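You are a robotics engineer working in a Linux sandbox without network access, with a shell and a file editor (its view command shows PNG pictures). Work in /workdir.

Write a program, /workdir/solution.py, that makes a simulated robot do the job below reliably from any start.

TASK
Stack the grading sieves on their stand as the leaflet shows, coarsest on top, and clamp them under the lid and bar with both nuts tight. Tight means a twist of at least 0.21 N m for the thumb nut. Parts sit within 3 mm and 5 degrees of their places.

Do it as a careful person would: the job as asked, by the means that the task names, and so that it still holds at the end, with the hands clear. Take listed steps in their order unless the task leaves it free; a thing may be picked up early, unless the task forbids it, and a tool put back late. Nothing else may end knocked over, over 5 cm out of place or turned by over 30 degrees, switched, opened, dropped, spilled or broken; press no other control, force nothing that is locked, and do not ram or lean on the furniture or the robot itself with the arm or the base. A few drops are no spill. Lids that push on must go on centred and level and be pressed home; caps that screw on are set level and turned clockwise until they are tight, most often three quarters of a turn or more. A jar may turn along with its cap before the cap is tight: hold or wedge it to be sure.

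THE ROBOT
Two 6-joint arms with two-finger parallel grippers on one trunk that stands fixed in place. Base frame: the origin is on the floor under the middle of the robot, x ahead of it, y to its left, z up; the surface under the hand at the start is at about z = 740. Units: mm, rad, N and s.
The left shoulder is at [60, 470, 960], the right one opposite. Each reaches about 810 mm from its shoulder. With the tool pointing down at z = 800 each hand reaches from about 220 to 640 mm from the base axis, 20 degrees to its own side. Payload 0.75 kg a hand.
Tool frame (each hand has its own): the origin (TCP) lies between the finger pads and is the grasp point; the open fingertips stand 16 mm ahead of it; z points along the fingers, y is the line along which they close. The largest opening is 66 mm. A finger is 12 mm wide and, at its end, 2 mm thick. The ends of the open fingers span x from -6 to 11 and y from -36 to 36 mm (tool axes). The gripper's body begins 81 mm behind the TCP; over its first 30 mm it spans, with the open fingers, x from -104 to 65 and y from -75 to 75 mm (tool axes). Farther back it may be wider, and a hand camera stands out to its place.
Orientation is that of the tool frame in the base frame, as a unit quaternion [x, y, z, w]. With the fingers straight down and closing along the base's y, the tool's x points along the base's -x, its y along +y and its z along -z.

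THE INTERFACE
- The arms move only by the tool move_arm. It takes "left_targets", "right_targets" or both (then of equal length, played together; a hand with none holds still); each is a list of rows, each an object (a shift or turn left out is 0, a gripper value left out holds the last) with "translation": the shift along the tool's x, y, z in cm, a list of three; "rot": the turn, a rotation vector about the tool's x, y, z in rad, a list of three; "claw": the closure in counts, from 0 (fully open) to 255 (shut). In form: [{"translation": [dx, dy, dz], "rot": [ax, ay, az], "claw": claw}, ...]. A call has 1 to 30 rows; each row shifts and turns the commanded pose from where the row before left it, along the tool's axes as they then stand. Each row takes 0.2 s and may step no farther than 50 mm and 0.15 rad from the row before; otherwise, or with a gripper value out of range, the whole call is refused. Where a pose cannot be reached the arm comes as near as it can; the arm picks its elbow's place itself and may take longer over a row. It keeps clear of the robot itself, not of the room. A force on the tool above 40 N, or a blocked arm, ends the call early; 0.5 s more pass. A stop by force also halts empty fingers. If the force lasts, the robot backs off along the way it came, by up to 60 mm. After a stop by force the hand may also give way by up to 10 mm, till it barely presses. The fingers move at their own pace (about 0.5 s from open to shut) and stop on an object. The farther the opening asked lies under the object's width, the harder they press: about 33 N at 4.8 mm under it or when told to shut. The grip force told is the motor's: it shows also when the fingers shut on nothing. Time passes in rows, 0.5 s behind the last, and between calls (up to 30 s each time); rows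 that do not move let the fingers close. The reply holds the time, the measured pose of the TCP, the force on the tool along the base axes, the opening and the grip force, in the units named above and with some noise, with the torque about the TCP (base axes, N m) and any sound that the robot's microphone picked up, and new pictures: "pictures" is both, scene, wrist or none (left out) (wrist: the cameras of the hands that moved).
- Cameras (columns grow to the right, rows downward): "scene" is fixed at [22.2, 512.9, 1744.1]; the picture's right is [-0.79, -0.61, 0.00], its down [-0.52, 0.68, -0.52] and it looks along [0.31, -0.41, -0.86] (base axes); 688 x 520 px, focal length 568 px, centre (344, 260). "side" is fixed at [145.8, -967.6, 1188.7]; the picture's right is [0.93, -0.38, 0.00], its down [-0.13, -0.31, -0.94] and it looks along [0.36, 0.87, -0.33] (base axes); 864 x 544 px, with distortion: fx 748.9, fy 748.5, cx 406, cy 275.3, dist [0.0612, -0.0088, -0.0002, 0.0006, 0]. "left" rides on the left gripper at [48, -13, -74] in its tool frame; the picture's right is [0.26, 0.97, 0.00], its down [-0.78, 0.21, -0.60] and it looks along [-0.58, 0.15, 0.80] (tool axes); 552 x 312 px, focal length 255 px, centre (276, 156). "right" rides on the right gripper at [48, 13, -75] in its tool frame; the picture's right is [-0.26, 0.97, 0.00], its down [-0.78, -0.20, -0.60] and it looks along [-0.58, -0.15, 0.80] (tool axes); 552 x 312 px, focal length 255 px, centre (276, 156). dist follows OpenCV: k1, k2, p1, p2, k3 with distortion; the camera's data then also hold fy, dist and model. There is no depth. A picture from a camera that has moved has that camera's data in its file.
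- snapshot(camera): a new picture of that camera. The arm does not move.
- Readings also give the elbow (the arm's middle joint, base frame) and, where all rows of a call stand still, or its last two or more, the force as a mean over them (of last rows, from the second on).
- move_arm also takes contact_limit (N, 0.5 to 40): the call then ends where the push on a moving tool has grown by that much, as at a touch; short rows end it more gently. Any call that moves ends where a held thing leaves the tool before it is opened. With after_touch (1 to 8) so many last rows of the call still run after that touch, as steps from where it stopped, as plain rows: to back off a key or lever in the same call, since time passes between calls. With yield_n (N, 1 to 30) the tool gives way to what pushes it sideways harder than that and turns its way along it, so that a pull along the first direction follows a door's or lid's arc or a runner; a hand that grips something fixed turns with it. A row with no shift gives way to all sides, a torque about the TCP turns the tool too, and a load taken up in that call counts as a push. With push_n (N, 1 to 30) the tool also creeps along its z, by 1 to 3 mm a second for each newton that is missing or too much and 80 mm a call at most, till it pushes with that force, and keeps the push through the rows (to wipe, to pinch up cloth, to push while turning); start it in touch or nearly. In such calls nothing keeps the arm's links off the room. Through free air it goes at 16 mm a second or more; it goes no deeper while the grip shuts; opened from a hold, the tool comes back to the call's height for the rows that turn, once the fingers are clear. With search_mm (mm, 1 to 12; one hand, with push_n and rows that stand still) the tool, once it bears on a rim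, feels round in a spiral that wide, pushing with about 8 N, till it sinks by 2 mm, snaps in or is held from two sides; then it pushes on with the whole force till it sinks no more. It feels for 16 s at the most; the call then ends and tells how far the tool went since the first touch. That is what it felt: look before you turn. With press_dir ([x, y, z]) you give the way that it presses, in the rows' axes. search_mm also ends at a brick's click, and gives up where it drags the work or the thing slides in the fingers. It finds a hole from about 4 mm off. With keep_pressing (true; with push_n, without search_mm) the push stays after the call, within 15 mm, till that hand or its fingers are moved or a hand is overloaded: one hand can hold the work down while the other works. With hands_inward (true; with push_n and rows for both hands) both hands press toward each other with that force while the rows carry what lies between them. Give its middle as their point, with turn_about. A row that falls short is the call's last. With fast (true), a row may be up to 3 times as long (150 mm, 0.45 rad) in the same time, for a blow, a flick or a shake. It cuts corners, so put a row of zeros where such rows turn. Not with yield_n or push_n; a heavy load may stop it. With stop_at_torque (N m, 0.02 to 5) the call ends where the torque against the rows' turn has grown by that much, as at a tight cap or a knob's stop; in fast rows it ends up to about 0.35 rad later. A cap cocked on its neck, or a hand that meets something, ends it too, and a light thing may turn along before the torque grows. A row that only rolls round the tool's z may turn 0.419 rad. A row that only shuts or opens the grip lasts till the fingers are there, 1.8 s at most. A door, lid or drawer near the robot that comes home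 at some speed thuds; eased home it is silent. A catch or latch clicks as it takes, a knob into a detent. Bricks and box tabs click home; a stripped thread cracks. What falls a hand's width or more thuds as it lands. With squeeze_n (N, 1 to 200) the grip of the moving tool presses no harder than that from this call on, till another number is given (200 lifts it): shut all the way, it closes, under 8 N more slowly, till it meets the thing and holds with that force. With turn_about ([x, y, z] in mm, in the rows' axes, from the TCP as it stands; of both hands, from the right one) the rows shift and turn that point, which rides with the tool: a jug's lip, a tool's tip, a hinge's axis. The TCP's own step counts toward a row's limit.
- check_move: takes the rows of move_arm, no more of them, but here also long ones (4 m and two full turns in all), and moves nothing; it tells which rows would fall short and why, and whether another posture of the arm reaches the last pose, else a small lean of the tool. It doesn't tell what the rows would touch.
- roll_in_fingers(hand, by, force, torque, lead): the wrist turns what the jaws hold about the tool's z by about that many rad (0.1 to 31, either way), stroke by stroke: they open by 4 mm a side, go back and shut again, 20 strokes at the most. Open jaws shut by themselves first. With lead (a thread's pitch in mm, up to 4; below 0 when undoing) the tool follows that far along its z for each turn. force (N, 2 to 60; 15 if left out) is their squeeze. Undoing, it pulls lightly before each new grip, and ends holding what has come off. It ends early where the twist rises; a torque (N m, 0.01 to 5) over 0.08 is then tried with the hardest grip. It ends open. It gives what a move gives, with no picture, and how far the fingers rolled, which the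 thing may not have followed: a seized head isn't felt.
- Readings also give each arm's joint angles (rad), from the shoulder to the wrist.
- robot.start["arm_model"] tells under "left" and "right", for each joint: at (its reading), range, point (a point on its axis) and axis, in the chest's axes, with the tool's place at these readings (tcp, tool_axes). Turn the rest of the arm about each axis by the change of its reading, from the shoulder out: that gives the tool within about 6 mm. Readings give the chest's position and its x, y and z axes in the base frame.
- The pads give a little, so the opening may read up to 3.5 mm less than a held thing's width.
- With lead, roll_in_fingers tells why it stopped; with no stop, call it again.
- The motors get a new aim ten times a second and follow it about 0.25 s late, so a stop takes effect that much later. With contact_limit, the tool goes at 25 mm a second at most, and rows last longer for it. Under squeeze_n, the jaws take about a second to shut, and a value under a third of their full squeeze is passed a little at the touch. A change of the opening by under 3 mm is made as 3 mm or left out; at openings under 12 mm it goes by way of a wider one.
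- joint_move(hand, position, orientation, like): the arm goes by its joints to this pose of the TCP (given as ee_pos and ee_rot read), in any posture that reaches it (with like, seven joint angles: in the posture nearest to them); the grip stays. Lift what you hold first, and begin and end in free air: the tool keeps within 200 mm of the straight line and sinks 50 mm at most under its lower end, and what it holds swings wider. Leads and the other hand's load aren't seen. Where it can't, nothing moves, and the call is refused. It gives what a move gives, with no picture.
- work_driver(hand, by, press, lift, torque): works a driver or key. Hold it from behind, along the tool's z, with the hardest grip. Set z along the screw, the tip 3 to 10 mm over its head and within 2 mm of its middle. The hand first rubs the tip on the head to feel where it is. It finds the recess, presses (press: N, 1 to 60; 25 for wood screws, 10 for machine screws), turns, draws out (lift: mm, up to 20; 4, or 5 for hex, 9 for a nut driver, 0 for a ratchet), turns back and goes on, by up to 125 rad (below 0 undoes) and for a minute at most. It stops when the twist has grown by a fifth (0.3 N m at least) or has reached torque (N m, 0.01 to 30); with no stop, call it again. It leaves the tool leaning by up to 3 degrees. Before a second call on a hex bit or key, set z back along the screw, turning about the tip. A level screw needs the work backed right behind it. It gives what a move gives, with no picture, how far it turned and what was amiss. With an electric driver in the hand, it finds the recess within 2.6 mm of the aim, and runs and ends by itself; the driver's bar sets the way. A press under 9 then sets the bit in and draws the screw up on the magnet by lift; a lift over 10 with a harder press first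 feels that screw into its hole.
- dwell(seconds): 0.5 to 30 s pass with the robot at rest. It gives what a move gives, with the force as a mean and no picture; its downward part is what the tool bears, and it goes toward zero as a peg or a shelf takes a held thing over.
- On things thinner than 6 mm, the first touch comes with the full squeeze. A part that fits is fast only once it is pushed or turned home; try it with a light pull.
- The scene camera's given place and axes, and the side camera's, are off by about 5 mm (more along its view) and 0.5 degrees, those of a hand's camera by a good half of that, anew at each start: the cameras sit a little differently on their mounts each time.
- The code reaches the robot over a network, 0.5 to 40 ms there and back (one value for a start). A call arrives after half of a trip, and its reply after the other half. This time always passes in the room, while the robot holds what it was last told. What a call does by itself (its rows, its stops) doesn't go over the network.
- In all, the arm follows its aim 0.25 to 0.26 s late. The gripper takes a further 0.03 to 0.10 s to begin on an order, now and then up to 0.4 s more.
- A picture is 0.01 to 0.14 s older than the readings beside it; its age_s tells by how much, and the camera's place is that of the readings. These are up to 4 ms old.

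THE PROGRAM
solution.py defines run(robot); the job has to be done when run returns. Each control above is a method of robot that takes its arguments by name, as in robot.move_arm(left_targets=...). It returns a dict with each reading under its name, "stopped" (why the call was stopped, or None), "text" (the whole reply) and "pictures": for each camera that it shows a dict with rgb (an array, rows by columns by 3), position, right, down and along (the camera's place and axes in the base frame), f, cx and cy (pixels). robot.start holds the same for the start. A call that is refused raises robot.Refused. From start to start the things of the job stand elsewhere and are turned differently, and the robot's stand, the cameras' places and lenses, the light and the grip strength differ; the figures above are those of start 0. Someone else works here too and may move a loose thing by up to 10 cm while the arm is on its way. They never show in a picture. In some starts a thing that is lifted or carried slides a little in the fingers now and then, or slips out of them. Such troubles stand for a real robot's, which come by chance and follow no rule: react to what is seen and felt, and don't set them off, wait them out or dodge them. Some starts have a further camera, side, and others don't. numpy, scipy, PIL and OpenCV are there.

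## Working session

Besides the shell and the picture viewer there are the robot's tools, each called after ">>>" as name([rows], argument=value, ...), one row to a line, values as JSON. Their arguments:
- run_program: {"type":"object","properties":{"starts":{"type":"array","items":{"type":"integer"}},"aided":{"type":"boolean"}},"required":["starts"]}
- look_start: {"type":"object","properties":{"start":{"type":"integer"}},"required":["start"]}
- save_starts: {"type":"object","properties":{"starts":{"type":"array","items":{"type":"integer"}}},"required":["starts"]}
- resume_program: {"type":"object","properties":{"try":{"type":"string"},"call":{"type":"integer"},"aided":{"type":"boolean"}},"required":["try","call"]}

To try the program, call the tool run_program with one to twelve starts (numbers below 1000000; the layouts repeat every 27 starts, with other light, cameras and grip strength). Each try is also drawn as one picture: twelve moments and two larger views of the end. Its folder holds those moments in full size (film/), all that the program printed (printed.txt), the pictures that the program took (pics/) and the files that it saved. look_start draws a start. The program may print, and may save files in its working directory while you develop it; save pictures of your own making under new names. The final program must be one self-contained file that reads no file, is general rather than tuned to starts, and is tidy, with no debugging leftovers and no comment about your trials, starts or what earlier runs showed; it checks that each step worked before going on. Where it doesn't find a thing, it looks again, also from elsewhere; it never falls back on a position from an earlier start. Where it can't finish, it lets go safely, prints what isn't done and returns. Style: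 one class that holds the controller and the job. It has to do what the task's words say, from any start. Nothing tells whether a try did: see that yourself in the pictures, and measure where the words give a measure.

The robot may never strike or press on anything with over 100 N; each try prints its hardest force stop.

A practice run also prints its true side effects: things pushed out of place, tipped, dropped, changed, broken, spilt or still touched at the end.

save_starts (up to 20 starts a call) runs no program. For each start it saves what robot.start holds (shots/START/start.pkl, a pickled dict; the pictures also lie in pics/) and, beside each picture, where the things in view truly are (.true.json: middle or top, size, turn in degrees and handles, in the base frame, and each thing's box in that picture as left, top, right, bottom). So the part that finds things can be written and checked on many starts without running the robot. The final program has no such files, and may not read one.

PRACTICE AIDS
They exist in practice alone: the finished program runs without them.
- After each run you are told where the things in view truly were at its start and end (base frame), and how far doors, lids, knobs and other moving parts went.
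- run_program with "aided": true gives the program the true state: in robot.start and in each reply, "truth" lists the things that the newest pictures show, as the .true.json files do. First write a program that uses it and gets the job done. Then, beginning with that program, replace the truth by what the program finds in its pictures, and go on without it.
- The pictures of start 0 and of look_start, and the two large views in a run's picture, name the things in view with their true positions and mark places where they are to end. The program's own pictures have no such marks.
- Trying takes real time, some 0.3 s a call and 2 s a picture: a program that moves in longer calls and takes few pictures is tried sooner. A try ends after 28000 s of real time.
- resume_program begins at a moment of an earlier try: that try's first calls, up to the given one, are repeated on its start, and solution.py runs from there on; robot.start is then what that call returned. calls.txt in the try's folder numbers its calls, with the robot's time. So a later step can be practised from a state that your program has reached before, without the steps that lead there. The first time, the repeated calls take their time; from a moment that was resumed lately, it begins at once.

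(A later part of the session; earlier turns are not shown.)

```bash
cd /workdir; cat src/a_kin.py src/b_shapes.py src/c_motion.py
```

```text
"""Stack the grading sieves on their stand and clamp them under the lid and bar.

Lengths are in mm, angles in rad, and places in the robot's base frame.
"""
from types import SimpleNamespace

import cv2
import numpy as np
from scipy import ndimage
from scipy.spatial.transform import Rotation

UP = np.array([0.0, 0.0, 1.0])
DEG = np.pi / 180

# The arms: six driven joints each, mirrored about the robot's middle.
DRIVEN = [0, 1, 3, 4, 5, 6]
UPPER_ARM = np.array([60.0, 0.0, 300.0])
FOREARM, HAND = 300.0, 199.7
MIDWAY = np.array([0, -0.26, 1.625, 0, 0.185, 0])     # the middle of each joint's range
SWING = np.array([2.9, 1.44, 1.275, 2.9, 1.935, 2.95])  # and how far it turns to either side
PLAY = np.array([2, 14, 8, 4, 3, 4]) / 1000         # how far friction keeps each joint behind its aim
SAG = np.array([0, 21, 4, 1.5, 3, -2]) / 1000       # and how far the arm's weight does
FINE = np.array([1, 0, 0, 1, 1, 1])                 # the joints that follow small moves
CART = (180.0, 600.0, 820.0)                        # how far the robot's own stand reaches ahead, aside and up
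STILL = {'rot': [0, 0, 0]}


def turn(axis, angle):
    """Rotation matrices about x, y or z (axis 0, 1 or 2) for one angle or many."""
    angle = np.asarray(angle, float)
    i, j = (axis + 1) % 3, (axis + 2) % 3
    matrix = np.zeros(angle.shape + (3, 3))
    matrix[..., axis, axis] = 1
    matrix[..., i, i] = matrix[..., j, j] = np.cos(angle)
    matrix[..., j, i] = np.sin(angle)
    matrix[..., i, j] = -np.sin(angle)
    return matrix


def from_vector(vector):
    return Rotation.from_rotvec(vector).as_matrix()


def to_vector(matrix):
    return Rotation.from_matrix(matrix).as_rotvec()


def unit(vector):
    return vector / (np.linalg.norm(vector, axis=-1, keepdims=True) + 1e-12)


def heading(vector):
    return np.arctan2(vector[1], vector[0])


def level(angle):
    """The horizontal unit vector with this heading."""
    return np.array([np.cos(angle), np.sin(angle), 0.0])


def wrap(angle, period=2 * np.pi):
    return (angle + period / 2) % period - period / 2


def apart(a, b):
    """Horizontal distance."""
    return np.hypot(a[0] - b[0], a[1] - b[1])


def pointing(yaw, lean=0.0, bank=0.0):
    """Tool axes: fingers down, camera looking along yaw, fingertips swung that way by lean."""
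    return turn(2, yaw) @ turn(1, -lean) @ turn(0, bank) @ np.diag([-1.0, 1.0, -1.0])


def links(arm, joints):
    """TCP, tool axes, and a point on and the direction of each joint's axis."""
    q = np.moveaxis(np.asarray(joints, float), -1, 0)
    frames = [turn(2, arm.sign * q[0])]
    for axis, angle in ((1, q[1]), (1, q[2]), (2, arm.sign * q[3]), (1, q[4]), (2, arm.sign * q[5])):
        frames.append(frames[-1] @ turn(axis, angle))
    elbow = arm.shoulder + frames[1] @ UPPER_ARM
    wrist = elbow + FOREARM * frames[2][..., 2]
    pivots = [arm.shoulder, arm.shoulder, elbow, wrist, wrist, wrist]
    axes = [arm.sign * f[..., 2] if k in (0, 3, 5) else f[..., 1] for k, f in enumerate(frames)]
    return wrist + HAND * frames[5][..., 2], frames[5], pivots, axes


def forward(arm, joints):
    return links(arm, joints)[:2]


def jacobian(arm, joints, point):
    """How a point that rides with the tool shifts and turns with each joint."""
    _, _, pivots, axes = links(arm, joints)
    axes = np.array(axes)
    return np.hstack([np.cross(axes, point - np.array(pivots)), axes]).T


def inverse(arm, place, axes, roll=0.0):
    """The elbow-up joint angles for a tool pose, with the forearm near this roll, or None where it is out of reach."""
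    wrist = place - HAND * axes[:, 2] - arm.shoulder
    upper, crank = np.linalg.norm(UPPER_ARM), np.arctan2(UPPER_ARM[0], UPPER_ARM[2])
    cosine = (wrist @ wrist - upper ** 2 - FOREARM ** 2) / (2 * upper * FOREARM)
    if abs(cosine) >= 1:
        return None
    bend, waist = np.arccos(cosine), heading(wrist)
    lift = np.arctan2(np.hypot(*wrist[:2]), wrist[2]) - np.arctan2(FOREARM * np.sin(bend), upper + FOREARM * cosine)
    rest = (turn(2, waist) @ turn(1, lift + bend)).T @ axes
    roll = arm.sign * roll + wrap(np.arctan2(rest[1, 2], rest[0, 2]) - arm.sign * roll, np.pi)
    rest = turn(2, -roll) @ rest
    pitch, spin = np.arctan2(rest[0, 2], rest[2, 2]), np.arctan2(rest[1, 0], rest[1, 1])
    joints = np.array([arm.sign * waist, lift - crank, bend + crank, arm.sign * roll, pitch, arm.sign * spin])
    return joints if (abs(joints - MIDWAY) < SWING).all() else None


def camera_pose(picture):
    u, _, v = np.linalg.svd(np.array([picture['right'], picture['down'], picture['along']]).T)
    return np.array(picture['position'], float), u @ v


def upright(direction):
    """The least turn that makes this direction point straight up."""
    axis = np.cross(direction, UP)
    return from_vector(unit(axis) * np.arctan2(np.linalg.norm(axis), direction[2]))


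def tilt(axes):
    return np.arccos(np.clip(axes[2, 2], -1, 1))


# Colours as points in the plane of hue and saturation, after white balance.
PAINTS = {
    'table': (-0.165, 0.17), 'board': (0.30, 0.20), 'grey': (0.01, 0.01),
    'purple': (-0.01, -0.48), 'blue': (-0.44, -0.41), 'green': (-0.28, 0.46),
    'yellow': (0.53, 0.58), 'orange': (0.71, 0.31), 'red': (0.80, 0.05),
}
LABELS = list(PAINTS)
TABLE_RGB = np.array([0.735, 1.0, 0.80])
SIEVES = ['purple', 'blue', 'green', 'yellow', 'orange', 'red']     # finest to coarsest

# The things, each measured from the middle of its foot.
TABLE, BOARD = 740.0, 748.0
RADIUS, BORE, RIM, LEDGE, SKIRT = 49.1, 46.2, 29.0, 9.7, 7.0
PITCH = RIM - SKIRT
BASE, POST, COLLAR, STUD, STUD_RADIUS = np.array([95.0, 65.0, 20.0]), 72.0, 201.0, 229.0, 3.9
BAR, BAR_LIFT = np.array([88.0, 13.0, 10.0]), 7.0
TIP = STUD - COLLAR - BAR[2]        # how far a stud stands out of the bar
LID_RADIUS, LID_TOP, KNOB_RADIUS, KNOB_TOP = 50.0, 8.0, 13.5, 25.0
NUT_RADIUS, NUT_TOP, NUT_HEAD = 15.0, 16.0, 10.0
MIDDLE = {'sieve': 18.0, 'pan': 18.0, 'lid': 8.0, 'bar': 8.0, 'nut': 10.0, 'stand': 20.0, 'studs': 215.0, 'tip': 14.0}
OPENING = {'sieve': 30.0, 'pan': 30.0, 'lid': 52.0, 'bar': 50.0, 'nut': 55.0}    # of the fingers, to take each
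GRIPPED = {'sieve': 0.4, 'pan': 0.4, 'lid': 18.0, 'bar': 18.0, 'nut': 20.0}     # the least opening with each between them
STEP = {'pan': 20.0, 'sieve': PITCH, 'lid': PITCH, 'nut': 17.0}   # from its support's foot to each one's
DEPTH = {'pan': 4.0, 'sieve': SKIRT, 'lid': SKIRT, 'bar': 28.0, 'nut': 11.0}        # how far each goes into or over it
NUT_REACH = 548.0       # from a shoulder, with the hand upright over a stud
FARTHEST = 720.0        # and with the hand leaning, to a thing on the table
CAUGHT = {'pan': 3.5, 'sieve': 4.0, 'lid': 3.5, 'bar': 4.0, 'nut': 4.2}          # standing higher than this, it has caught
STROKE, TWIST = 5.6, 0.26       # one turn of the wrist on a nut, and the torque (N m) that ends it
PIVOT = 61.0            # pulled by one post, the stand turns about a point this far beyond its middle
LEANS = np.array([0, 10, -10, 20, -20, 30, -30, 42, -42, 48, 55]) * DEG
STEEPEST = {'pan': 0.55, 'sieve': 0.55, 'lid': 0.75, 'bar': 0.55, 'nut': 0.2}       # lean of the hand that seats each
# Postures for the first look round: bearing, reach, height, yaw, lean and bank.
SURVEY = [(15, 250, 1040, -30, -10, 0), (12, 420, 1040, -25, -10, 0), (30, 300, 1030, -20, -10, 15),
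          (55, 330, 1030, 0, -10, 0), (55, 480, 1030, -80, 0, 15), (45, 480, 1040, 0, -5, -10),
          (35, 520, 1030, -150, 0, 0), (15, 480, 1030, -70, 0, 0), (8, 500, 1030, 90, 0, 0), (10, 330, 1030, 60, -10, -15)]

# The grid of the plan views of the table.
CELL = 3.0
GRID_X, GRID_Y = np.meshgrid(np.arange(150, 1000, CELL), np.arange(-800, 1000, CELL), indexing='ij')


def chroma(rgb):
    red, green, blue = np.moveaxis(rgb, -1, 0)
    return np.stack([red - (green + blue) / 2, 0.866 * (green - blue)], -1) / (rgb.max(-1, keepdims=True) + 2)


def likeness(rgb, test):
    """How much pixels look like the inner side of an edge of this sort."""
    if test in ('dark', 'light', 'shade'):
        return np.log((rgb.mean(-1) if test == 'shade' else rgb.min(-1)) + 10) * (-1 if test == 'dark' else 1)
    colour = chroma(rgb)
    if test in SIEVES:
        paint = np.array(PAINTS[test])
        along, off = colour @ unit(paint), colour @ unit(paint[::-1] * [1, -1])
        pale = np.clip((along - 2.5 * abs(off)) / 0.2, 0, 1)
        return 0.6 * pale + 0.5 * np.maximum(1 - np.linalg.norm(colour - paint, axis=-1) / 0.5, 0)
    like = np.maximum(1 - np.linalg.norm(colour - PAINTS['grey'], axis=-1) / 0.22, 0)
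    return 0.6 * like - np.log(rgb.max(-1) + 10) if test == 'black' else like


def sample(image, pixels):
    """An image's values at any array of (column, row) places."""
    flat = pixels.reshape(-1, 2).astype(np.float32)
    padded = np.resize(flat, (len(flat) // 1000 + 1, 1000, 2))
    values = cv2.remap(image, padded, None, cv2.INTER_LINEAR, borderMode=cv2.BORDER_REPLICATE)
    return values.reshape(-1, *image.shape[2:])[:len(flat)].reshape(pixels.shape[:-1] + image.shape[2:])


def circle(radius, height, middle=(0.0, 0.0), count=72):
    """An outline is an array of [point, tangent, way out of the surface] rows."""
    out = turn(2, np.arange(count) * 2 * np.pi / count)[..., 0]
    return np.stack([radius * out + [*middle, height], np.cross(UP, out), out], 1)


def lobes():
    """The outline of a thumb nut's top."""
    angles = np.arange(64) * np.pi / 32
    points = (14.75 + 0.65 * np.cos(8 * angles))[:, None] * turn(2, angles)[..., 0] + NUT_TOP * UP
    along = unit(np.roll(points, -1, 0) - np.roll(points, 1, 0))
    return np.stack([points, along, np.cross(along, UP)], 1)


def line(start, end, out, spacing=5):
    start, end = np.array(start, float), np.array(end, float)
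    count = max(3, int(np.linalg.norm(end - start) / spacing))
    points = start + np.outer((np.arange(count) + 0.5) / count, end - start)
    return np.stack(np.broadcast_arrays(points, unit(end - start), np.array(out, float)), 1)


def faces(outline, eye):
    return np.einsum('ij,ij->i', outline[:, 2], eye - outline[:, 0]) > 0


def wall(top, drop, eye):
    """The silhouette of an upright wall: its foot where it faces the eye, else its top."""
    outline = top.copy()
    outline[faces(top, eye), 0, 2] -= drop
    return outline


def hollow(top, bottom, eye):
    """The silhouette of the inside of a round wall, less what its near side hides."""
    top, bottom, radius = top * [[1], [1], [-1]], bottom * [[1], [1], [-1]], np.hypot(*top[0, 0, :2])
    outline = np.where(faces(top, eye)[:, None, None], bottom, top)
    points = outline[:, 0]
    at_rim = points + (eye - points) * ((top[0, 0, 2] - points[:, 2]) / (eye[2] - points[:, 2]))[:, None]
    return outline[np.hypot(*at_rim[:, :2].T) < radius + 0.01]


def rectangle(size, end_spacing=5):
    x, y, z = size
    return np.vstack([line((k * x, -y, z), (k * x, y, z), (k, 0, 0), end_spacing) for k in (1, -1)]
                     + [line((-x, k * y, z), (x, k * y, z), (0, k, 0)) for k in (1, -1)])


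def flanks(middle, low, high, eye, spacing):
    """The two upright edges of a stud."""
    side = unit(np.cross(UP, eye - [*middle, 0]))
    return np.vstack([line(k * STUD_RADIUS * side + [*middle, low], k * STUD_RADIUS * side + [*middle, high], k * side, spacing)
                      for k in (1, -1)])


def stud(middle, eye):
    """The silhouette of a stud and the collar under it."""
    side = unit(np.cross(UP, eye - [*middle, 0]))
    tip, collar = circle(STUD_RADIUS - 0.9, STUD, middle, 12), circle(8.9, COLLAR, middle, 28)
    return np.vstack([flanks(middle, COLLAR + 7, STUD - 2, eye, 2), tip[~faces(tip, eye)],
                      wall(collar[abs(collar[:, 2] @ side) > 0.55], 5, eye)])


def outlines(part, eye):
    """The edges that a part shows to an eye in its own frame, each with the test that finds it."""
    if part.kind in ('sieve', 'pan'):
        inside = hollow(circle(BORE, RIM - 0.3), circle(BORE, LEDGE), eye)
        chamfer = circle(BORE, RIM - 1.3) * [[1], [1], [-1]]
        paint, near = part.name if part.kind == 'sieve' else 'light', inside[:, 0, 2] > LEDGE
        return [(paint, wall(circle(RADIUS, RIM), PITCH - 0.5, eye)), (paint, inside[near]), ('shade', inside[~near]),
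                ('shade', chamfer[faces(chamfer, eye)])]
    if part.kind == 'lid':
        return [('light', wall(circle(LID_RADIUS, LID_TOP), 2, eye)),
                ('dark', wall(circle(KNOB_RADIUS, KNOB_TOP, count=36), KNOB_TOP - LID_TOP, eye))]
    if part.kind == 'bar':
        top = rectangle(BAR, 3)
        return [('grey', top[~faces(top, eye)]), ('light', top[faces(top, eye)])] + [
            ('dark', circle(4.2, BAR[2], (x, 0), 10)) for x in (POST, -POST)]
    if part.kind == 'nut':
        return [('black or light', wall(lobes(), NUT_HEAD, eye)), ('dark or light', circle(4.3, NUT_TOP, count=24))]
    if part.kind == 'studs':
        return [('grey or dark', stud((x, 0), eye)) for x in (POST, -POST)]
    if part.kind == 'tip':
        shoulder = circle(STUD_RADIUS, TIP - 1.2, count=24)
        edges = [circle(STUD_RADIUS - 1, TIP, count=24), wall(shoulder, TIP - 1.2, eye), flanks((0, 0), 1, TIP - 2, eye, 1)]
        return [('dark or light', np.vstack(edges))]
    top = rectangle(BASE - [1, 1, 0])
    return [('grey', top[~faces(top, eye)]),
            ('dark', np.vstack([wall(circle(51.7, BASE[2] + 4), 4, eye), hollow(circle(47.3, BASE[2] + 4), circle(47.3, BASE[2]), eye)]))]


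def stencil(kind, yaw):
    """Where a part's own colour lies in a plan view, and where the table shows around it."""
    reach = {'stand': 150, 'bar': 114, 'nut': 36}.get(kind, 78)
    x, y = np.mgrid[-reach:reach + 1:CELL, -reach:reach + 1:CELL]
    along, across = np.abs(x * np.cos(yaw) + y * np.sin(yaw)), np.abs(y * np.cos(yaw) - x * np.sin(yaw))
    if kind in ('stand', 'bar'):
        size = BASE if kind == 'stand' else BAR
        beyond = np.maximum(along - size[0], across - size[1])
    else:
        beyond = np.hypot(x, y) - (NUT_RADIUS if kind == 'nut' else RADIUS)
    if kind == 'sieve':
        return abs(beyond + 1) < 2.5, (beyond < -25) | (abs(beyond - 22) < 5)
    return beyond < -3, abs(beyond - 13) < 5


def finger(width, side):
    """The corners of one finger in the tool frame."""
    corners = np.array([[-7, 0, 17], [7, 0, 17], [-7, 3, 17], [7, 3, 17], [-24, 0, -58], [24, 0, -58],
                        [-25, 24, -45], [25, 24, -45], [-25, 26, -68], [25, 26, -68]], float)
    return (corners + [0, width / 2, 0]) * [1, side, 1]


def hand_balls(arm, width):
    """Balls (x, y, z, radius) that fill the gripper, the first four of them its fingertips."""
    half = width / 2
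    balls = [(0, k * (half + y), z, r) for y, z, r in ((1, 11, 5), (4, -2, 9), (7, -18, 13)) for k in (1, -1)]
    balls += [(j * x, k * (half + 11), z, 15) for x, z in ((8, -36), (11, -58)) for j in (1, -1) for k in (1, -1)]
    balls += [(x, y, -94, 19) for x in (13, -13) for y in (-60, -30, 0, 30, 60)]
    balls += [(-8, 0, -125, 30), (0, 0, -165, 32), (0, 0, -200, 35), (50, 13 * arm.sign, -85, 16)]
    return np.array(balls + [(-60, 0, -120, 23), (-85, 0, -112, 27), (-103, 0, -105, 25)], float)


def part_balls(part):
    """Balls that fill a part, in its own frame."""
    if part.kind == 'nut':
        return np.array([[0, 0, 12, 15.0]])
    if part.kind == 'bar':
        return np.array([[x, 0, 9, 13] for x in np.linspace(-76, 76, 9)])
    radius = 8 if part.kind == 'lid' else 14
    return np.column_stack([circle(RADIUS - radius, radius, count=16)[:, 0], np.full(16, radius)])


def hull(part):
    """Points that enclose a part, in its own frame."""
    if part.kind == 'bar':
        return np.vstack([rectangle(BAR * [1, 1, k])[:, 0] for k in (0, 1)])
    rings = {'nut': ((8, 0), (NUT_RADIUS, NUT_TOP - NUT_HEAD), (NUT_RADIUS, NUT_TOP)),
             'lid': ((BORE, 0), (LID_RADIUS, LID_TOP), (KNOB_RADIUS, KNOB_TOP))}.get(
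        part.kind, ((BORE, 0), (RADIUS, SKIRT), (RADIUS, RIM)))
    return np.vstack([circle(*ring)[:, 0] for ring in rings])


def lean_cost(lean):
    return 3 * abs(lean) + 20 * max(abs(lean) - 0.55, 0)


def towed(pivot, path, side):
    """The stand's places and yaws as one post is led along a path (or along many) and the pivot trails it."""
    ways = []
    for post in path:
        ways.append(unit(post - pivot))
        pivot = post - (POST + PIVOT) * ways[-1]
    ways = np.array(ways)
    return path - POST * ways, np.arctan2(side * ways[..., 1], side * ways[..., 0])


def prism(place, top, radius, size=(0, 0), yaw=0.0):
    """An upright obstacle: a rectangle of this half size, widened all round by the radius."""
    return [place[0], place[1], top, radius, size[0], size[1], yaw]


def prism_gap(points, prisms):
    """The level distance from each point to each prism, below zero inside."""
    x, y, _, radius, half_x, half_y, yaw = np.asarray(prisms, float).reshape(-1, 7).T
    dx, dy = points[..., :1] - x, points[..., 1:2] - y
    along = abs(dx * np.cos(yaw) + dy * np.sin(yaw)) - half_x
    across = abs(dy * np.cos(yaw) - dx * np.sin(yaw)) - half_y
    return np.hypot(np.maximum(along, 0), np.maximum(across, 0)) + np.minimum(np.maximum(along, across), 0) - radius


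def footprint(part):
    yaw = heading(part.axes[:, 0])
    if part.kind in ('stand', 'bar'):
        size = BASE if part.kind == 'stand' else BAR
        return prism(part.place, part.place[2] + size[2], 0, size, yaw)
    radius, height = (NUT_RADIUS, NUT_TOP) if part.kind == 'nut' else (RADIUS, RIM)
    return prism(part.place, part.place[2] + height + radius * np.sin(tilt(part.axes)), radius + 1)


def at_cells(image, points):
    """A plan view's values under these points."""
    rows = np.clip(np.rint((points[..., 0] - GRID_X[0, 0]) / CELL), 0, image.shape[0] - 1).astype(int)
    columns = np.clip(np.rint((points[..., 1] - GRID_Y[0, 0]) / CELL), 0, image.shape[1] - 1).astype(int)
    return image[rows, columns]


def patches(mask, least_area):
    """A mask's large patches, each as a mask of its own."""
    labels = ndimage.label(ndimage.binary_opening(mask, iterations=4))[0]
    return [labels == index + 1 for index in np.flatnonzero(np.bincount(labels.ravel())[1:] * CELL ** 2 > least_area)]


def bounds(mask):
    """The smallest rectangle round a mask, as a prism."""
    middle, size, angle = cv2.minAreaRect(np.float32([GRID_X[mask], GRID_Y[mask]]).T.copy())
    return prism(middle, 0, 0, np.array(size) / 2 + CELL / 2, angle * DEG)


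class SieveStacker:
    """Sees the table, moves the arms and does the job. A step that fails raises RuntimeError."""

    def __init__(self, robot):
        self.robot, self.now = robot, robot.start
        self.arms = [self.new_arm('left', -1), self.new_arm('right', 1)]
        self.stand = self.new_part('stand', 'stand')
        self.layers = [self.new_part('pan', 'pan')] + [self.new_part('sieve', name) for name in SIEVES]
        self.layers += [self.new_part('lid', 'lid'), self.new_part('bar', 'bar')]
        self.nuts = [self.new_part('nut', name) for name in ('first nut', 'second nut')]
        self.parts = self.layers + self.nuts
        self.held = None            # the part in a hand and its pose in that tool's frame
        self.active = self.arms[0]  # the arm whose turn it is
        self.observer = None        # the arm whose camera last measured the stack
        self.room = None            # the table, the boards and what stands on them
        self.gains, self.sightings = {}, []

    def new_arm(self, name, sign):
        arm = SimpleNamespace(name=name, sign=sign, shoulder=np.array([60.0, -470.0 * sign, 960.0]),
                              error=np.zeros(12), sense=np.zeros(6), offset=None, parked=False, unsure=True)
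        arm.aim, arm.sent = self.reading(arm), self.read_pose(arm)
        tcp, tool = forward(arm, arm.aim)
        eye, axes = camera_pose(self.now['pictures'][name])
        arm.mount = tool.T @ (eye - tcp), tool.T @ axes
        return arm

    @staticmethod
    def new_part(kind, name):
        return SimpleNamespace(kind=kind, name=name, place=None, axes=np.eye(3), mark=None,
                               lost=False, relays=0, seated=False, side=0, tight=False)

    # ----- readings -----

    def reading(self, arm):
        return np.array(self.now[arm.name + '_joint angles'])[DRIVEN]

    def read_pose(self, arm):
        return np.array(self.now[arm.name + '_ee_pos']), Rotation.from_quat(self.now[arm.name + '_ee_rot']).as_matrix()

    def opening(self, arm):
        return self.now[arm.name + '_width']

    def joints(self, arm):
        """The joint angles with their zero errors taken out."""
        return self.reading(arm) + arm.error[:6]

    def pose(self, arm):
        return forward(arm, self.joints(arm))

    # ----- moving -----

    def send(self, arm, rows, **options):
        """Play rows on one arm; False if they were cut short."""
        for first in range(0, len(rows), 30):
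            self.now = self.robot.move_arm(**{arm.name + '_targets': rows[first:first + 30]}, **options)
            if self.now['stopped'] or 'out of reach' in self.now['text']:
                arm.aim, arm.sent, arm.sense, arm.unsure = self.reading(arm), self.read_pose(arm), np.zeros(6), True
                if self.held and 'left the tool' in (self.now['stopped'] or ''):
                    self.lose()
                return False
        return True

    def resume(self, arm):
        """Make the robot's commanded pose the one that the rows are reckoned from, if that is in doubt."""
        if arm.unsure:
            arm.unsure = False
            self.now = self.robot.joint_move(hand=arm.name, position=list(arm.sent[0]), like=list(np.insert(arm.aim, 2, 0)),
                                             orientation=list(Rotation.from_matrix(arm.sent[1]).as_quat()))

    def drive(self, arm, aims, step=40.0, **options):
        """Command a run of joint angles, as rows no longer than step."""
        rows = []
        for aim in aims:
            places, axes = forward(arm, np.linspace(arm.aim, aim, 13))
            shift = np.linalg.norm(np.diff(places, axis=0), axis=1).max()
            swing = np.linalg.norm(to_vector(axes[:-1].transpose(0, 2, 1) @ axes[1:]), axis=1).max()
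            count = int(12 * max(shift / step, swing / 0.135)) + 1
            for place, tool in zip(*forward(arm, np.linspace(arm.aim, aim, count + 1)[1:])):
                rows.append({'translation': list(arm.sent[1].T @ (place - arm.sent[0]) / 10),
                             'rot': list(to_vector(arm.sent[1].T @ tool))})
                arm.sent = place, tool
            arm.aim = aim
        return self.send(arm, rows, **options)

    @staticmethod
    def load(arm, joints):
        """How much each joint's sag and friction grow with the arm's reach."""
        return np.array([1, apart(links(arm, joints)[2][3], arm.shoulder) / 500, 1, 1, 1, 1])

    def move(self, arm, path, step=40.0, **options):
        """Go through true joint angles, aiming each joint ahead by its sag and friction."""
        aims, last = [], self.joints(arm)
        for joints in path:
            if joints is None:
                raise RuntimeError(f'the {arm.name} arm cannot reach that far')
            sense = np.where(abs(joints - last) > 0.003, np.sign(joints - last), arm.sense)
            if (sense != arm.sense).any():
                aims.append(last - arm.error[:6] + (sense * PLAY - SAG) * self.load(arm, last))
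            aims.append(joints - arm.error[:6] + (sense * PLAY - SAG) * self.load(arm, joints))
            arm.sense, last = sense, joints
        arm.parked = False
        return self.drive(arm, aims, step, **options)

    def slide(self, arm, place, axes, step=15.0, **options):
        """Go to a pose in a straight line."""
        start, tool = self.pose(arm)
        swing, roll = to_vector(axes @ tool.T), self.joints(arm)[3]
        shares = np.linspace(0, 1, int(np.linalg.norm(place - start) / 30) + 2)[1:]
        path = [inverse(arm, start + share * (place - start), from_vector(share * swing) @ tool, roll) for share in shares]
        return self.move(arm, path, step, **options)

    def nudge(self, arm, change, **options):
        """Turn joints by small angles, taking up the play of those that reverse."""
        sense = np.where(change != 0, np.sign(change), arm.sense)
        play = 0.7 * (sense - arm.sense) * PLAY * self.load(arm, arm.aim)
        arm.sense = sense
        return self.drive(arm, [arm.aim + change + play], 15.0, **options)

    def relax(self, arm):
        """Aim at where the arm stands, so that it neither pushes nor creeps."""
        aim, arm.sense = self.reading(arm) - SAG * self.load(arm, arm.aim), np.zeros(6)
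        if arm.unsure:
            arm.aim, arm.sent = aim, forward(arm, aim)
            self.resume(arm)
        else:
            self.drive(arm, [aim])

    def settle(self, arm, place, axes, across=1.0, height=2.0, point=np.zeros(3), yaw=0.03, tries=6):
        """Bring a point of the tool to its place within these limits, moving as few of the sticky joints as will do."""
        weights = np.array([1 / across, 1 / across, 1 / height, 50, 50, 1.4 / yaw])
        for _ in range(tries):
            tcp, tool = self.pose(arm)
            miss = np.r_[place + axes @ point - tcp - tool @ point, to_vector(axes @ tool.T)] * weights
            if np.hypot(*miss[:2]) < 1 and abs(miss[2]) < 1 and abs(miss[3:]).max() < 1.4:
                return True
            rows = jacobian(arm, self.joints(arm), tcp + tool @ point) * weights[:, None]
            choices = []
            for choice in range(1, 64):
                used = rows * (choice >> np.arange(6) & 1)
                change = np.linalg.solve(used.T @ used + np.eye(6), used.T @ miss)
                jitter = used * np.array([2, 3, 3, 3, 3, 2]) / 1000
                choices.append((((used @ change - miss) ** 2).sum() + (jitter ** 2).sum(), change))
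            change = min(choices, key=lambda choice: choice[0])[1]
            if not self.nudge(arm, change * min(1, 0.06 / max(abs(change).max(), 1e-6))):
                break
        return False

    def fine_moves(self, arm):
        """The joint changes that shift the held part by 1 mm along x, y and z; the level ones by the finer joints alone."""
        rows = jacobian(arm, self.joints(arm), self.held_pose().place)
        fine = np.linalg.pinv(rows * np.c_[[1, 1, 0.3, 30, 30, 150]] * FINE)
        return np.array([fine[:, 0] * FINE, fine[:, 1] * FINE, np.linalg.pinv(rows)[:, 2]])

    def sway(self, arm, shift):
        """Move the held part sideways by a few millimetres at most."""
        self.nudge(arm, unit(shift) * min(np.linalg.norm(shift), 4) @ self.fine_moves(arm))

    def feel(self, arm, width):
        """Press down lightly and let the robot feel round for a hole."""
        self.send(arm, [STILL] * 2, push_n=5, search_mm=width, press_dir=list(-self.pose(arm)[1][2]))
        arm.unsure = True
        self.relax(arm)

    def roll(self, arm, angle, pace, **options):
        """Turn the tool about its own axis, clockwise as seen from the wrist; False if it was stopped."""
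        count, aim = int(abs(angle) / pace) + 1, arm.aim
        arm.aim, arm.sent = aim + [0, 0, 0, 0, 0, arm.sign * angle], (arm.sent[0], arm.sent[1] @ turn(2, angle))
        if self.send(arm, [{'rot': [0, 0, angle / count]}] * count, **options):
            return True
        self.drive(arm, [np.r_[aim[:5], arm.aim[5]]])
        return False

    def set_fingers(self, arm, width):
        """Open the fingers to about this width, or shut them; gives the opening that results."""
        self.send(arm, [{'claw': int(np.clip(255 * (1 - width / 66), 0, 255))}, STILL])
        return self.opening(arm)

    def look(self, arm):
        self.send(arm, [STILL], pictures='wrist')
        return self.develop(self.now, arm.name)

    def overlook(self):
        return self.develop(self.robot.snapshot(camera='scene'), 'scene')

    @staticmethod
    def posture(arm, bearing, reach, height, yaw=0, lean=0, bank=0):
        """Joint angles for a pose told from the shoulder, its angles in degrees toward the robot's middle."""
        place = arm.shoulder * [1, 1, 0] + reach * level(arm.sign * bearing * DEG) + height * UP
        return inverse(arm, place, pointing(arm.sign * (bearing + yaw) * DEG, lean * DEG, arm.sign * bank * DEG))

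    def park(self, arm):
        if not arm.parked:
            self.travel(arm, self.posture(arm, 15, 250, 1040))
            arm.parked = arm.unsure = True

    def take_turn(self, arm):
        """Get the other arm out of this one's way."""
        for other in self.arms:
            if other is not arm:
                self.park(other)
        self.active = arm
```

```bash
cd /workdir; cat src/d_vision.py
```

```text
    # ----- pictures -----

    def develop(self, reply, camera):
        """Turn a camera's picture into a view: balanced colours, colour labels and the fingers' mask."""
        picture = reply['pictures'][camera]
        rgb = cv2.GaussianBlur(picture['rgb'].astype(np.float32), (0, 0), 0.6)
        rgb *= self.white_balance(camera, rgb)
        view = SimpleNamespace(rgb=rgb, focal=picture['f'], arm=None,
                               centre=np.array([picture['cx'], picture['cy']]) - 0.5,
                               free=np.pad(np.ones(np.array(rgb.shape[:2]) - 6, np.uint8), 3))
        smooth = cv2.GaussianBlur(chroma(rgb), (0, 0), 0.5)
        view.label = np.uint8(np.linalg.norm(smooth[..., None, :] - np.float32(list(PAINTS.values())), axis=-1).argmin(-1))
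        view.eye, view.axes = camera_pose(picture)
        for arm in self.arms:
            if arm.name == camera:
                view.arm, view.joints, view.width = arm, self.reading(arm), self.opening(arm)
                self.aim_view(view)
                self.mask_fingers(view)
        return view

    def white_balance(self, camera, rgb):
        """The gains that give the table top its known colour, kept as a running median for each camera."""
        pixels = rgb[::3, ::3].reshape(-1, 3)
        pixels = pixels[(pixels[:, 1] > 45) & (pixels[:, 1] < 230)]
        ratios = pixels / pixels[:, 1:2]
        ratios = ratios[(ratios[:, 0] < 0.87) & (ratios[:, 2] < 0.93)]
        mode, near = TABLE_RGB, []
        for reach in (0.14, 0.1, 0.06, 0.06):
            near = ratios[np.linalg.norm(ratios - mode, axis=1) < reach]
            mode = np.median(near, 0) if len(near) else mode
        gains = self.gains.setdefault(camera, [])
        if len(near) > 300:
            gains.append(TABLE_RGB / mode)
        return np.float32(np.median(gains, 0) if gains else np.ones(3))

    def aim_view(self, view):
        """Place a hand's view by the present calibration."""
        arm = view.arm
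        view.tcp, view.tool = forward(arm, view.joints + arm.error[:6])
        view.eye = view.tcp + view.tool @ (arm.mount[0] + arm.error[6:9])
        view.axes = view.tool @ from_vector(arm.error[9:]) @ arm.mount[1]

    def mask_fingers(self, view):
        covered = np.zeros_like(view.free)
        for side in (1, -1):
            corners = finger(view.width, side)
            points = (corners[:, None] + np.linspace(0, 1, 25)[:, None, None, None] * (corners - corners[:, None]))
            pixels, depth = self.project(view, view.tcp + points.reshape(-1, 3) @ view.tool.T)
            cv2.fillConvexPoly(covered, cv2.convexHull(np.int32(pixels[depth > 8])), 1)
        dark = (view.label == LABELS.index('grey')) | (view.rgb.max(-1) < 45)
        view.free &= 1 - cv2.dilate(cv2.dilate(covered, np.ones((15, 15))) & dark | cv2.erode(covered, np.ones((15, 15))),
                                    np.ones((5, 5)))

    @staticmethod
    def project(view, points):
        seen = (points - view.eye) @ view.axes
        return seen[..., :2] / np.maximum(seen[..., 2:], 1) * view.focal + view.centre, seen[..., 2]

    def visible(self, view, points):
        pixels, depth = self.project(view, points)
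        return (depth > 20) & (sample(view.free, np.clip(pixels, -5, 5000)) > 0)

    # ----- finding things in plan views -----

    def plan_view(self, views, height, paints):
        """The share of each group of paints at each cell of a level plane, and how well the cell was seen."""
        points = np.dstack([GRID_X, GRID_Y, np.full(GRID_X.shape, height)]).astype(np.float32)
        shares, seen = np.zeros((len(paints),) + GRID_X.shape, np.float32), np.zeros(GRID_X.shape, np.float32)
        for view in views:
            pixels, depth = self.project(view, points)
            pixels = np.clip(pixels, -5, 5000).astype(np.float32)
            label = cv2.remap((view.label + 1) * view.free, pixels, None, cv2.INTER_NEAREST)
            steep = (view.eye[2] - height) / np.linalg.norm(points - view.eye, axis=-1)
            weight = np.where((label > 0) & (depth > 20) & (steep > 0.45), steep ** 6, 0)
            seen += weight
            for share, group in zip(shares, paints):
                share += weight * np.isin(label, [LABELS.index(paint) + 1 for paint in group])
        return shares / np.maximum(seen, 1e-6), seen

    def candidates(self, part, views, near=None, reach=130):
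        """The likeliest poses of a part that lies on the table, best first."""
        paint = part.name if part.kind == 'sieve' else 'grey'
        height = (TABLE + BOARD) / 2 + (MIDDLE[part.kind] if part.kind != 'bar' else 18)
        (own, bare), seen = self.plan_view(views, height, [[paint], ['table', 'board']])
        inside = self.room.inside if self.room else np.full(GRID_X.shape, 99)
        seen = np.float32((seen > 0) & (inside > -3))
        if part.kind == 'sieve':
            own, bare = cv2.dilate(own, np.ones((3, 3))), 1 - own
        yaws = np.arange(0, 180, 6) * DEG if part.kind in ('stand', 'bar') else [0.0]
        scores = []
        for yaw in yaws:
            score = 1
            for image, kernel in zip((own, bare), stencil(part.kind, yaw)):
                kernel = np.float32(kernel / kernel.sum())
                score = score * cv2.filter2D(image * seen, -1, kernel) / (0.7 * cv2.filter2D(seen, -1, kernel) + 0.3)
            scores.append(score)
        best, which = np.max(scores, 0), np.argmax(scores, 0)
        best[inside < -3] = 0
        if near is not None:
            best[np.hypot(GRID_X - near[0], GRID_Y - near[1]) > reach] = 0
        if part.kind == 'nut':
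            others = [footprint(other) for other in self.things() if other is not part]
            best[prism_gap(np.dstack([GRID_X, GRID_Y]), others).min(-1, initial=99) < 4] = 0
        found = []
        while len(found) < 5 and best.max() > 0.3:
            cell = np.unravel_index(best.argmax(), best.shape)
            place = np.array([GRID_X[cell], GRID_Y[cell], 0.0])
            place[2] = self.surface(place) + (BAR_LIFT if part.kind == 'bar' else 0)
            found.append(SimpleNamespace(place=place, axes=turn(2, yaws[which[cell]]), score=float(best[cell])))
            best[np.hypot(GRID_X - place[0], GRID_Y - place[1]) < (25 if part.kind == 'nut' else 70)] = 0
        return found

    # ----- fitting outlines -----

    def edges(self, view, part, place, axes, window):
        """Edges across the part's outline within so many pixels: how good, how far off, and how a move shifts them."""
        steps = np.arange(-window - 2, window + 2.1, 0.5)
        scores, misses, rows, total = [], [], [], 0
        for test, outline in outlines(part, axes.T @ (view.eye - place)):
            total += len(outline)
            outline = outline @ axes.T
            outline = outline[self.visible(view, place + outline[:, 0])] if len(outline) else outline
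            if not len(outline):
                continue
            points = place + outline[:, 0]
            pixels, depth = self.project(view, points)
            along = self.project(view, points + (0.4 if part.kind in ('nut', 'tip') else 1.0) * outline[:, 1])[0] - pixels
            normals = unit(along[:, ::-1] * [1, -1])
            normals *= np.sign(((self.project(view, points + 0.1 * outline[:, 2])[0] - pixels) * normals).sum(1))[:, None]
            across = pixels[:, None] + steps[:, None] * normals[:, None]
            rgb = np.median([sample(view.rgb, across + k * along[:, None]) for k in (-1.8, -0.9, 0, 0.9, 1.8)], 0)
            change = np.linalg.norm(rgb[:, 2:] - rgb[:, :-2], axis=2)
            before, peak, after = change[:, 2:-4], change[:, 3:-3], change[:, 4:-2]
            like = np.array([likeness(rgb, option) for option in test.split(' or ')])
            drop = (like[..., :-8] - like[..., 8:]).max(0)
            found = (peak >= before) & (peak >= after) & (drop > 0.1) & (sample(view.free, across)[:, 4:-4] > 0)
            scores.append(found * np.sqrt(peak) * np.minimum(drop, 0.8))
            misses.append(steps[4:-4] + 0.25 * (before - after) / np.minimum(before - 2 * peak + after, -1e-6))
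            lever = np.column_stack([normals * view.focal, -((pixels - view.centre) * normals).sum(1)])
            lever = lever / depth[:, None] @ view.axes.T
            rows.append(np.hstack([lever, np.cross(outline[:, 0] - MIDDLE[part.kind] * axes[:, 2], lever)]))
        if sum(map(len, rows)) < 12:
            return None
        return SimpleNamespace(score=np.vstack(scores), miss=np.vstack(misses), rows=np.vstack(rows), steps=steps[4:-4], total=total)

    @staticmethod
    def likeliest_move(edges, spread):
        """The move of a part, out of many tried, that lays most of its outline on edges."""
        random = np.random.default_rng(0)
        score = edges.score / (0.6 * edges.score.max(1, keepdims=True) + 0.6)
        moves, scatter = np.zeros((1, 6)), 1.3
        for blur in np.geomspace(max(edges.steps[-1] / 6, 1.2), 0.8, 4):
            moves = moves[random.integers(len(moves), size=1500)] + scatter * random.normal(size=(1500, 6))
            field = (score[:, None] * np.exp(-0.5 * ((edges.steps[:, None] - edges.steps) / blur) ** 2)).max(2)
            index = np.rint(2 * (edges.rows @ spread @ moves.T - edges.steps[0])).astype(int) + 1
            value = np.take_along_axis(np.pad(field, ((0, 0), (1, 1))), index.clip(0, len(edges.steps) + 1), 1).sum(0)
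            moves, scatter = moves[np.argsort(0.4 * (moves ** 2).sum(1) - value)[:25]], scatter * 0.42
        return spread @ moves[0]

    def fit(self, view, part, guess, spread):
        """Fit a part's outline to a view. spread: the shifts and turns from the guess that are still likely."""
        spread, offset = np.diag(spread) if np.ndim(spread) == 1 else spread, MIDDLE[part.kind] * UP
        prior = np.linalg.inv(spread @ spread.T)
        middle, axes, moved = guess.place + guess.axes @ offset, guess.axes, np.zeros(6)
        widest = np.clip(3 * abs(spread[:3]).max() * view.focal / np.linalg.norm(middle - view.eye), 5, 32)
        for stage, window in enumerate((widest, widest / 2 + 2, 3.0, 2.5)):
            edges = self.edges(view, part, middle - axes @ offset, axes, window)
            if edges is None or edges.score.any(1).sum() < 12:
                return None
            if stage < 2:
                step = self.likeliest_move(edges, spread / (1 + stage))
            else:
                found = edges.score.any(1)
                pick = (edges.score * np.exp(-0.5 * (edges.steps / window) ** 2))[found].argmax(1)
                miss, rows = edges.miss[found, pick], edges.rows[found]
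                step, scale = np.zeros(6), window * 0.3
                for _ in range(6):
                    weight = 1 / (1 + ((miss - rows @ step) / scale) ** 2) ** 2 / scale ** 2
                    information = rows.T @ (rows * weight[:, None]) + prior
                    step = np.linalg.solve(information, rows.T @ (weight * miss) - prior @ moved)
            middle, axes, moved = middle + step[:3], from_vector(step[3:]) @ axes, moved + step
        good = (abs(miss - rows @ step) < 1.0).sum()
        return SimpleNamespace(place=middle - axes @ offset, axes=axes, middle=middle, doubt=np.linalg.inv(information),
                               match=good / len(found), share=good / edges.total, view=view)

    # ----- calibration -----

    def remember(self, part, fit):
        """Keep where a hand's camera saw a resting part, as evidence for the calibration."""
        view = fit.view
        ray = view.axes.T @ (fit.middle - view.eye)
        doubt = view.axes.T @ fit.doubt[:3, :3] @ view.axes * 2 + np.outer(ray, ray) * 0.008 ** 2
        doubt += np.eye(3) * (0.5 ** 2 + ray @ ray * 0.002 ** 2)
        self.sightings.append(SimpleNamespace(view=SimpleNamespace(arm=view.arm, joints=view.joints), ray=ray,
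                                              whiten=np.linalg.cholesky(np.linalg.inv(doubt)).T, mark=part.mark))

    def calibrate(self):
        """Find the joints' zero errors and the cameras' seats that make all the sightings agree."""
        marks = list({id(s.mark): s.mark for s in self.sightings}.values())
        column = {id(mark): 24 + 3 * k for k, mark in enumerate(marks)}
        spread = np.tile(np.r_[np.array([1.5, 1.5, 2, 3, 3, 3]) * DEG, [2.0] * 3, [0.3 * DEG] * 3], 2)
        for softness in (30, 10, 4, 2.5, 2.5):
            size = 24 + 3 * len(marks)
            normal, right = np.zeros((size, size)), np.zeros(size)
            normal[:24, :24] = np.diag(spread ** -2)
            right[:24] = -np.concatenate([arm.error for arm in self.arms]) * spread ** -2
            for mark in marks:
                k = column[id(mark)]
                sure = np.array([100.0, 100.0, mark.doubt]) ** -2
                sure[2] /= 1 + ((mark.height - mark.point[2]) / mark.doubt / softness) ** 2
                normal[k:k + 3, k:k + 3] += np.diag(sure)
                right[k + 2] += sure[2] * (mark.height - mark.point[2])
            for sighting in self.sightings:
                view, arm, point = sighting.view, sighting.view.arm, sighting.mark.point
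                self.aim_view(view)
                whiten = sighting.whiten @ view.axes.T
                miss = whiten @ (point - view.eye - view.axes @ sighting.ray)
                rows = whiten @ np.hstack([jacobian(arm, view.joints + arm.error[:6], point)[:3], view.tool,
                                           np.cross(view.tool.T, point - view.eye).T, -np.eye(3)])
                weight = 1 / (1 + miss @ miss / softness ** 2)
                index = np.r_[12 * self.arms.index(arm) + np.arange(12), column[id(sighting.mark)] + np.arange(3)]
                normal[np.ix_(index, index)] += weight * rows.T @ rows
                right[index] += weight * rows.T @ miss
                sighting.miss = np.linalg.norm(miss)
            step = np.linalg.solve(normal, right)
            for k, arm in enumerate(self.arms):
                arm.error = arm.error + step[12 * k:12 * k + 12]
            for mark in marks:
                mark.point = mark.point + step[column[id(mark)]:][:3]
        self.doubt = np.sqrt(np.diag(np.linalg.inv(normal))[:24])

    # ----- knowing where things are -----

    def sight(self, view, part, guess, spread=(5, 5, 4, 0.08, 0.08, 0.06), least=0.3):
        """A fit that is good enough to trust, with at least this share of the outline seen, or None."""
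        spins = turn(2, np.array([0, 15, 30] if part.kind == 'nut' else [0]) * DEG)
        fits = [self.fit(view, part, SimpleNamespace(place=guess.place, axes=guess.axes @ spin), spread) for spin in spins]
        fit = max(filter(None, fits), key=lambda fit: fit.share, default=None)
        if fit is None or fit.match < 0.4 or fit.share < least:
            return None
        if part.kind not in ('bar', 'stand', 'studs'):
            fit.axes = from_vector(np.cross(guess.axes[:, 2], fit.axes[:, 2])) @ guess.axes
        if part.kind in ('pan', 'lid') and least >= 0.3:
            knob, disc = (np.median(sample(view.rgb, self.project(view, fit.place + ring[:, 0] @ fit.axes.T)[0]))
                          for ring in (circle(8, KNOB_TOP - 3), circle(32, LID_TOP)))
            if (knob < 0.55 * disc) != (part.kind == 'lid'):
                return None
        return fit

    def sight_lying(self, view, part, guess, least=0.2):
        """A fit of a resting part: lying flat, unless it clearly does not."""
        flat = SimpleNamespace(place=guess.place, axes=upright(guess.axes[:, 2]) @ guess.axes)
        if not self.on_stand(guess.place):
            flat.place = guess.place * [1, 1, 0] + (self.surface(guess.place) + (BAR_LIFT if part.kind == 'bar' else 0)) * UP
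        fits = [self.sight(view, part, flat, (5, 5, 2, 0.004, 0.004, 0.1), least=least),
                self.sight(view, part, guess, (5, 5, 4, 0.15, 0.15, 0.1), least=least)]
        return max(filter(None, fits), key=lambda fit: fit.share * (1.12 if fit is fits[0] else 1), default=None)

    def hunt(self, views, part, reach, least=0.25):
        """The best fit of an upright part within this reach of where it was, or None."""
        steps = np.arange(-reach, reach + 1, 20)
        yaws = np.arange(-1 - reach // 40, 2 + reach // 40) * 0.17 if part.kind in ('bar', 'stand') else [0]
        guesses = [SimpleNamespace(place=part.place + [x, y, 0], axes=turn(2, yaw) @ part.axes)
                   for x in steps for y in steps for yaw in yaws]
        spread = (7, 7, 0.3 if part.kind == 'bar' else 2, 0.005, 0.005, 0.06)
        fits = [self.sight(view, part, guess, spread, least) for view in views for guess in guesses]
        return max(filter(None, fits), key=lambda fit: fit.share * fit.match, default=None)

    def locate(self, part, views, near=None):
        """Search the views for a part that lies on the table; True if it was found."""
        best, most = [], 0.3 if part.kind == 'nut' else 0.0
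        for guess in self.candidates(part, views, near):
            spread = (6, 6, 4, 0.1, 0.1, 0.08) if part.kind != 'stand' else (6, 6, 2, 0.01, 0.01, 0.08)
            fits = [fit for fit in (self.sight(view, part, guess, spread) for view in views) if fit]
            evidence = guess.score * max((fit.share * fit.match for fit in fits), default=0)
            if evidence > most:
                best, most = fits, evidence
        if best:
            self.accept(part, best, anew=True)
        return bool(best)

    def accept(self, part, fits, anew=False):
        """Take a part's pose from its surest fit, and let the hands' fits count toward the calibration."""
        fit = min(fits, key=lambda fit: np.trace(fit.doubt[:3, :3]) + (0 if fit.view.arm else 100))
        if anew or part.mark is None or apart(fit.middle, part.mark.point) > 8:
            part.mark = SimpleNamespace(point=fit.middle, height=fit.middle[2], doubt=50.0)
        part.place, part.axes = fit.place, fit.axes
        self.rest_mark(part)
        for fit in fits:
            if fit.view.arm:
                self.remember(part, fit)

    def rest_mark(self, part):
        """Tell the calibration how high a part must lie, where that is known."""
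        reach = {'nut': NUT_RADIUS, 'bar': 0, 'stand': 0}.get(part.kind, RADIUS - 3)
        low, high = self.surface(part.place, -0.3 * reach), self.surface(part.place, reach)
        rest = (low + high) / 2 + (BAR_LIFT if part.kind == 'bar' else 0)
        if abs(part.place[2] - rest) < 12:
            part.mark.height = rest + MIDDLE[part.kind]
            part.mark.doubt = 1.0 if low == high and self.room else 4.0

    def sweep(self, arm):
        """Views of the table from all over an arm's side."""
        self.take_turn(arm)
        views = []
        for pose in SURVEY:
            self.travel(arm, self.posture(arm, *pose))
            views.append(self.look(arm))
        return views

    def survey(self):
        """Calibrate the arms on the sieves, then find everything and map the room."""
        for arm in self.arms:
            self.move(arm, [self.lifted(arm, self.joints(arm), 1035), self.posture(arm, 15, 250, 1040)])
            arm.parked = True
        views = [view for arm in self.arms for view in self.sweep(arm)]
        self.understand(views, [self.overlook()])

    def understand(self, views, fixed):
        for part in self.layers[1:7]:
            fits = [self.sight(view, part, guess, (8, 8, 12, 0.08, 0.08, 0.01)) for view in views
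                    if (view.label == LABELS.index(part.name)).sum() > 150 for guess in self.candidates(part, [view])[:1]]
            fits = [fit for fit in fits if fit]
            if fits:
                point = np.median([fit.middle for fit in fits], 0)
                part.mark = SimpleNamespace(point=point, height=BOARD - 1 + MIDDLE['sieve'], doubt=3.0)
                for fit in fits:
                    self.remember(part, fit)
        for _ in range(2):
            self.calibrate()
            self.sightings = []
            for view in views:
                self.aim_view(view)
            for part in [self.stand] + self.parts:
                part.place = None
            for part in [self.stand] + self.parts:
                self.locate(part, views) or self.locate(part, fixed)
            self.map_room(views + fixed)
        self.calibrate()
        for part in self.things():
            part.place = part.mark.point - MIDDLE[part.kind] * part.axes[:, 2]
```

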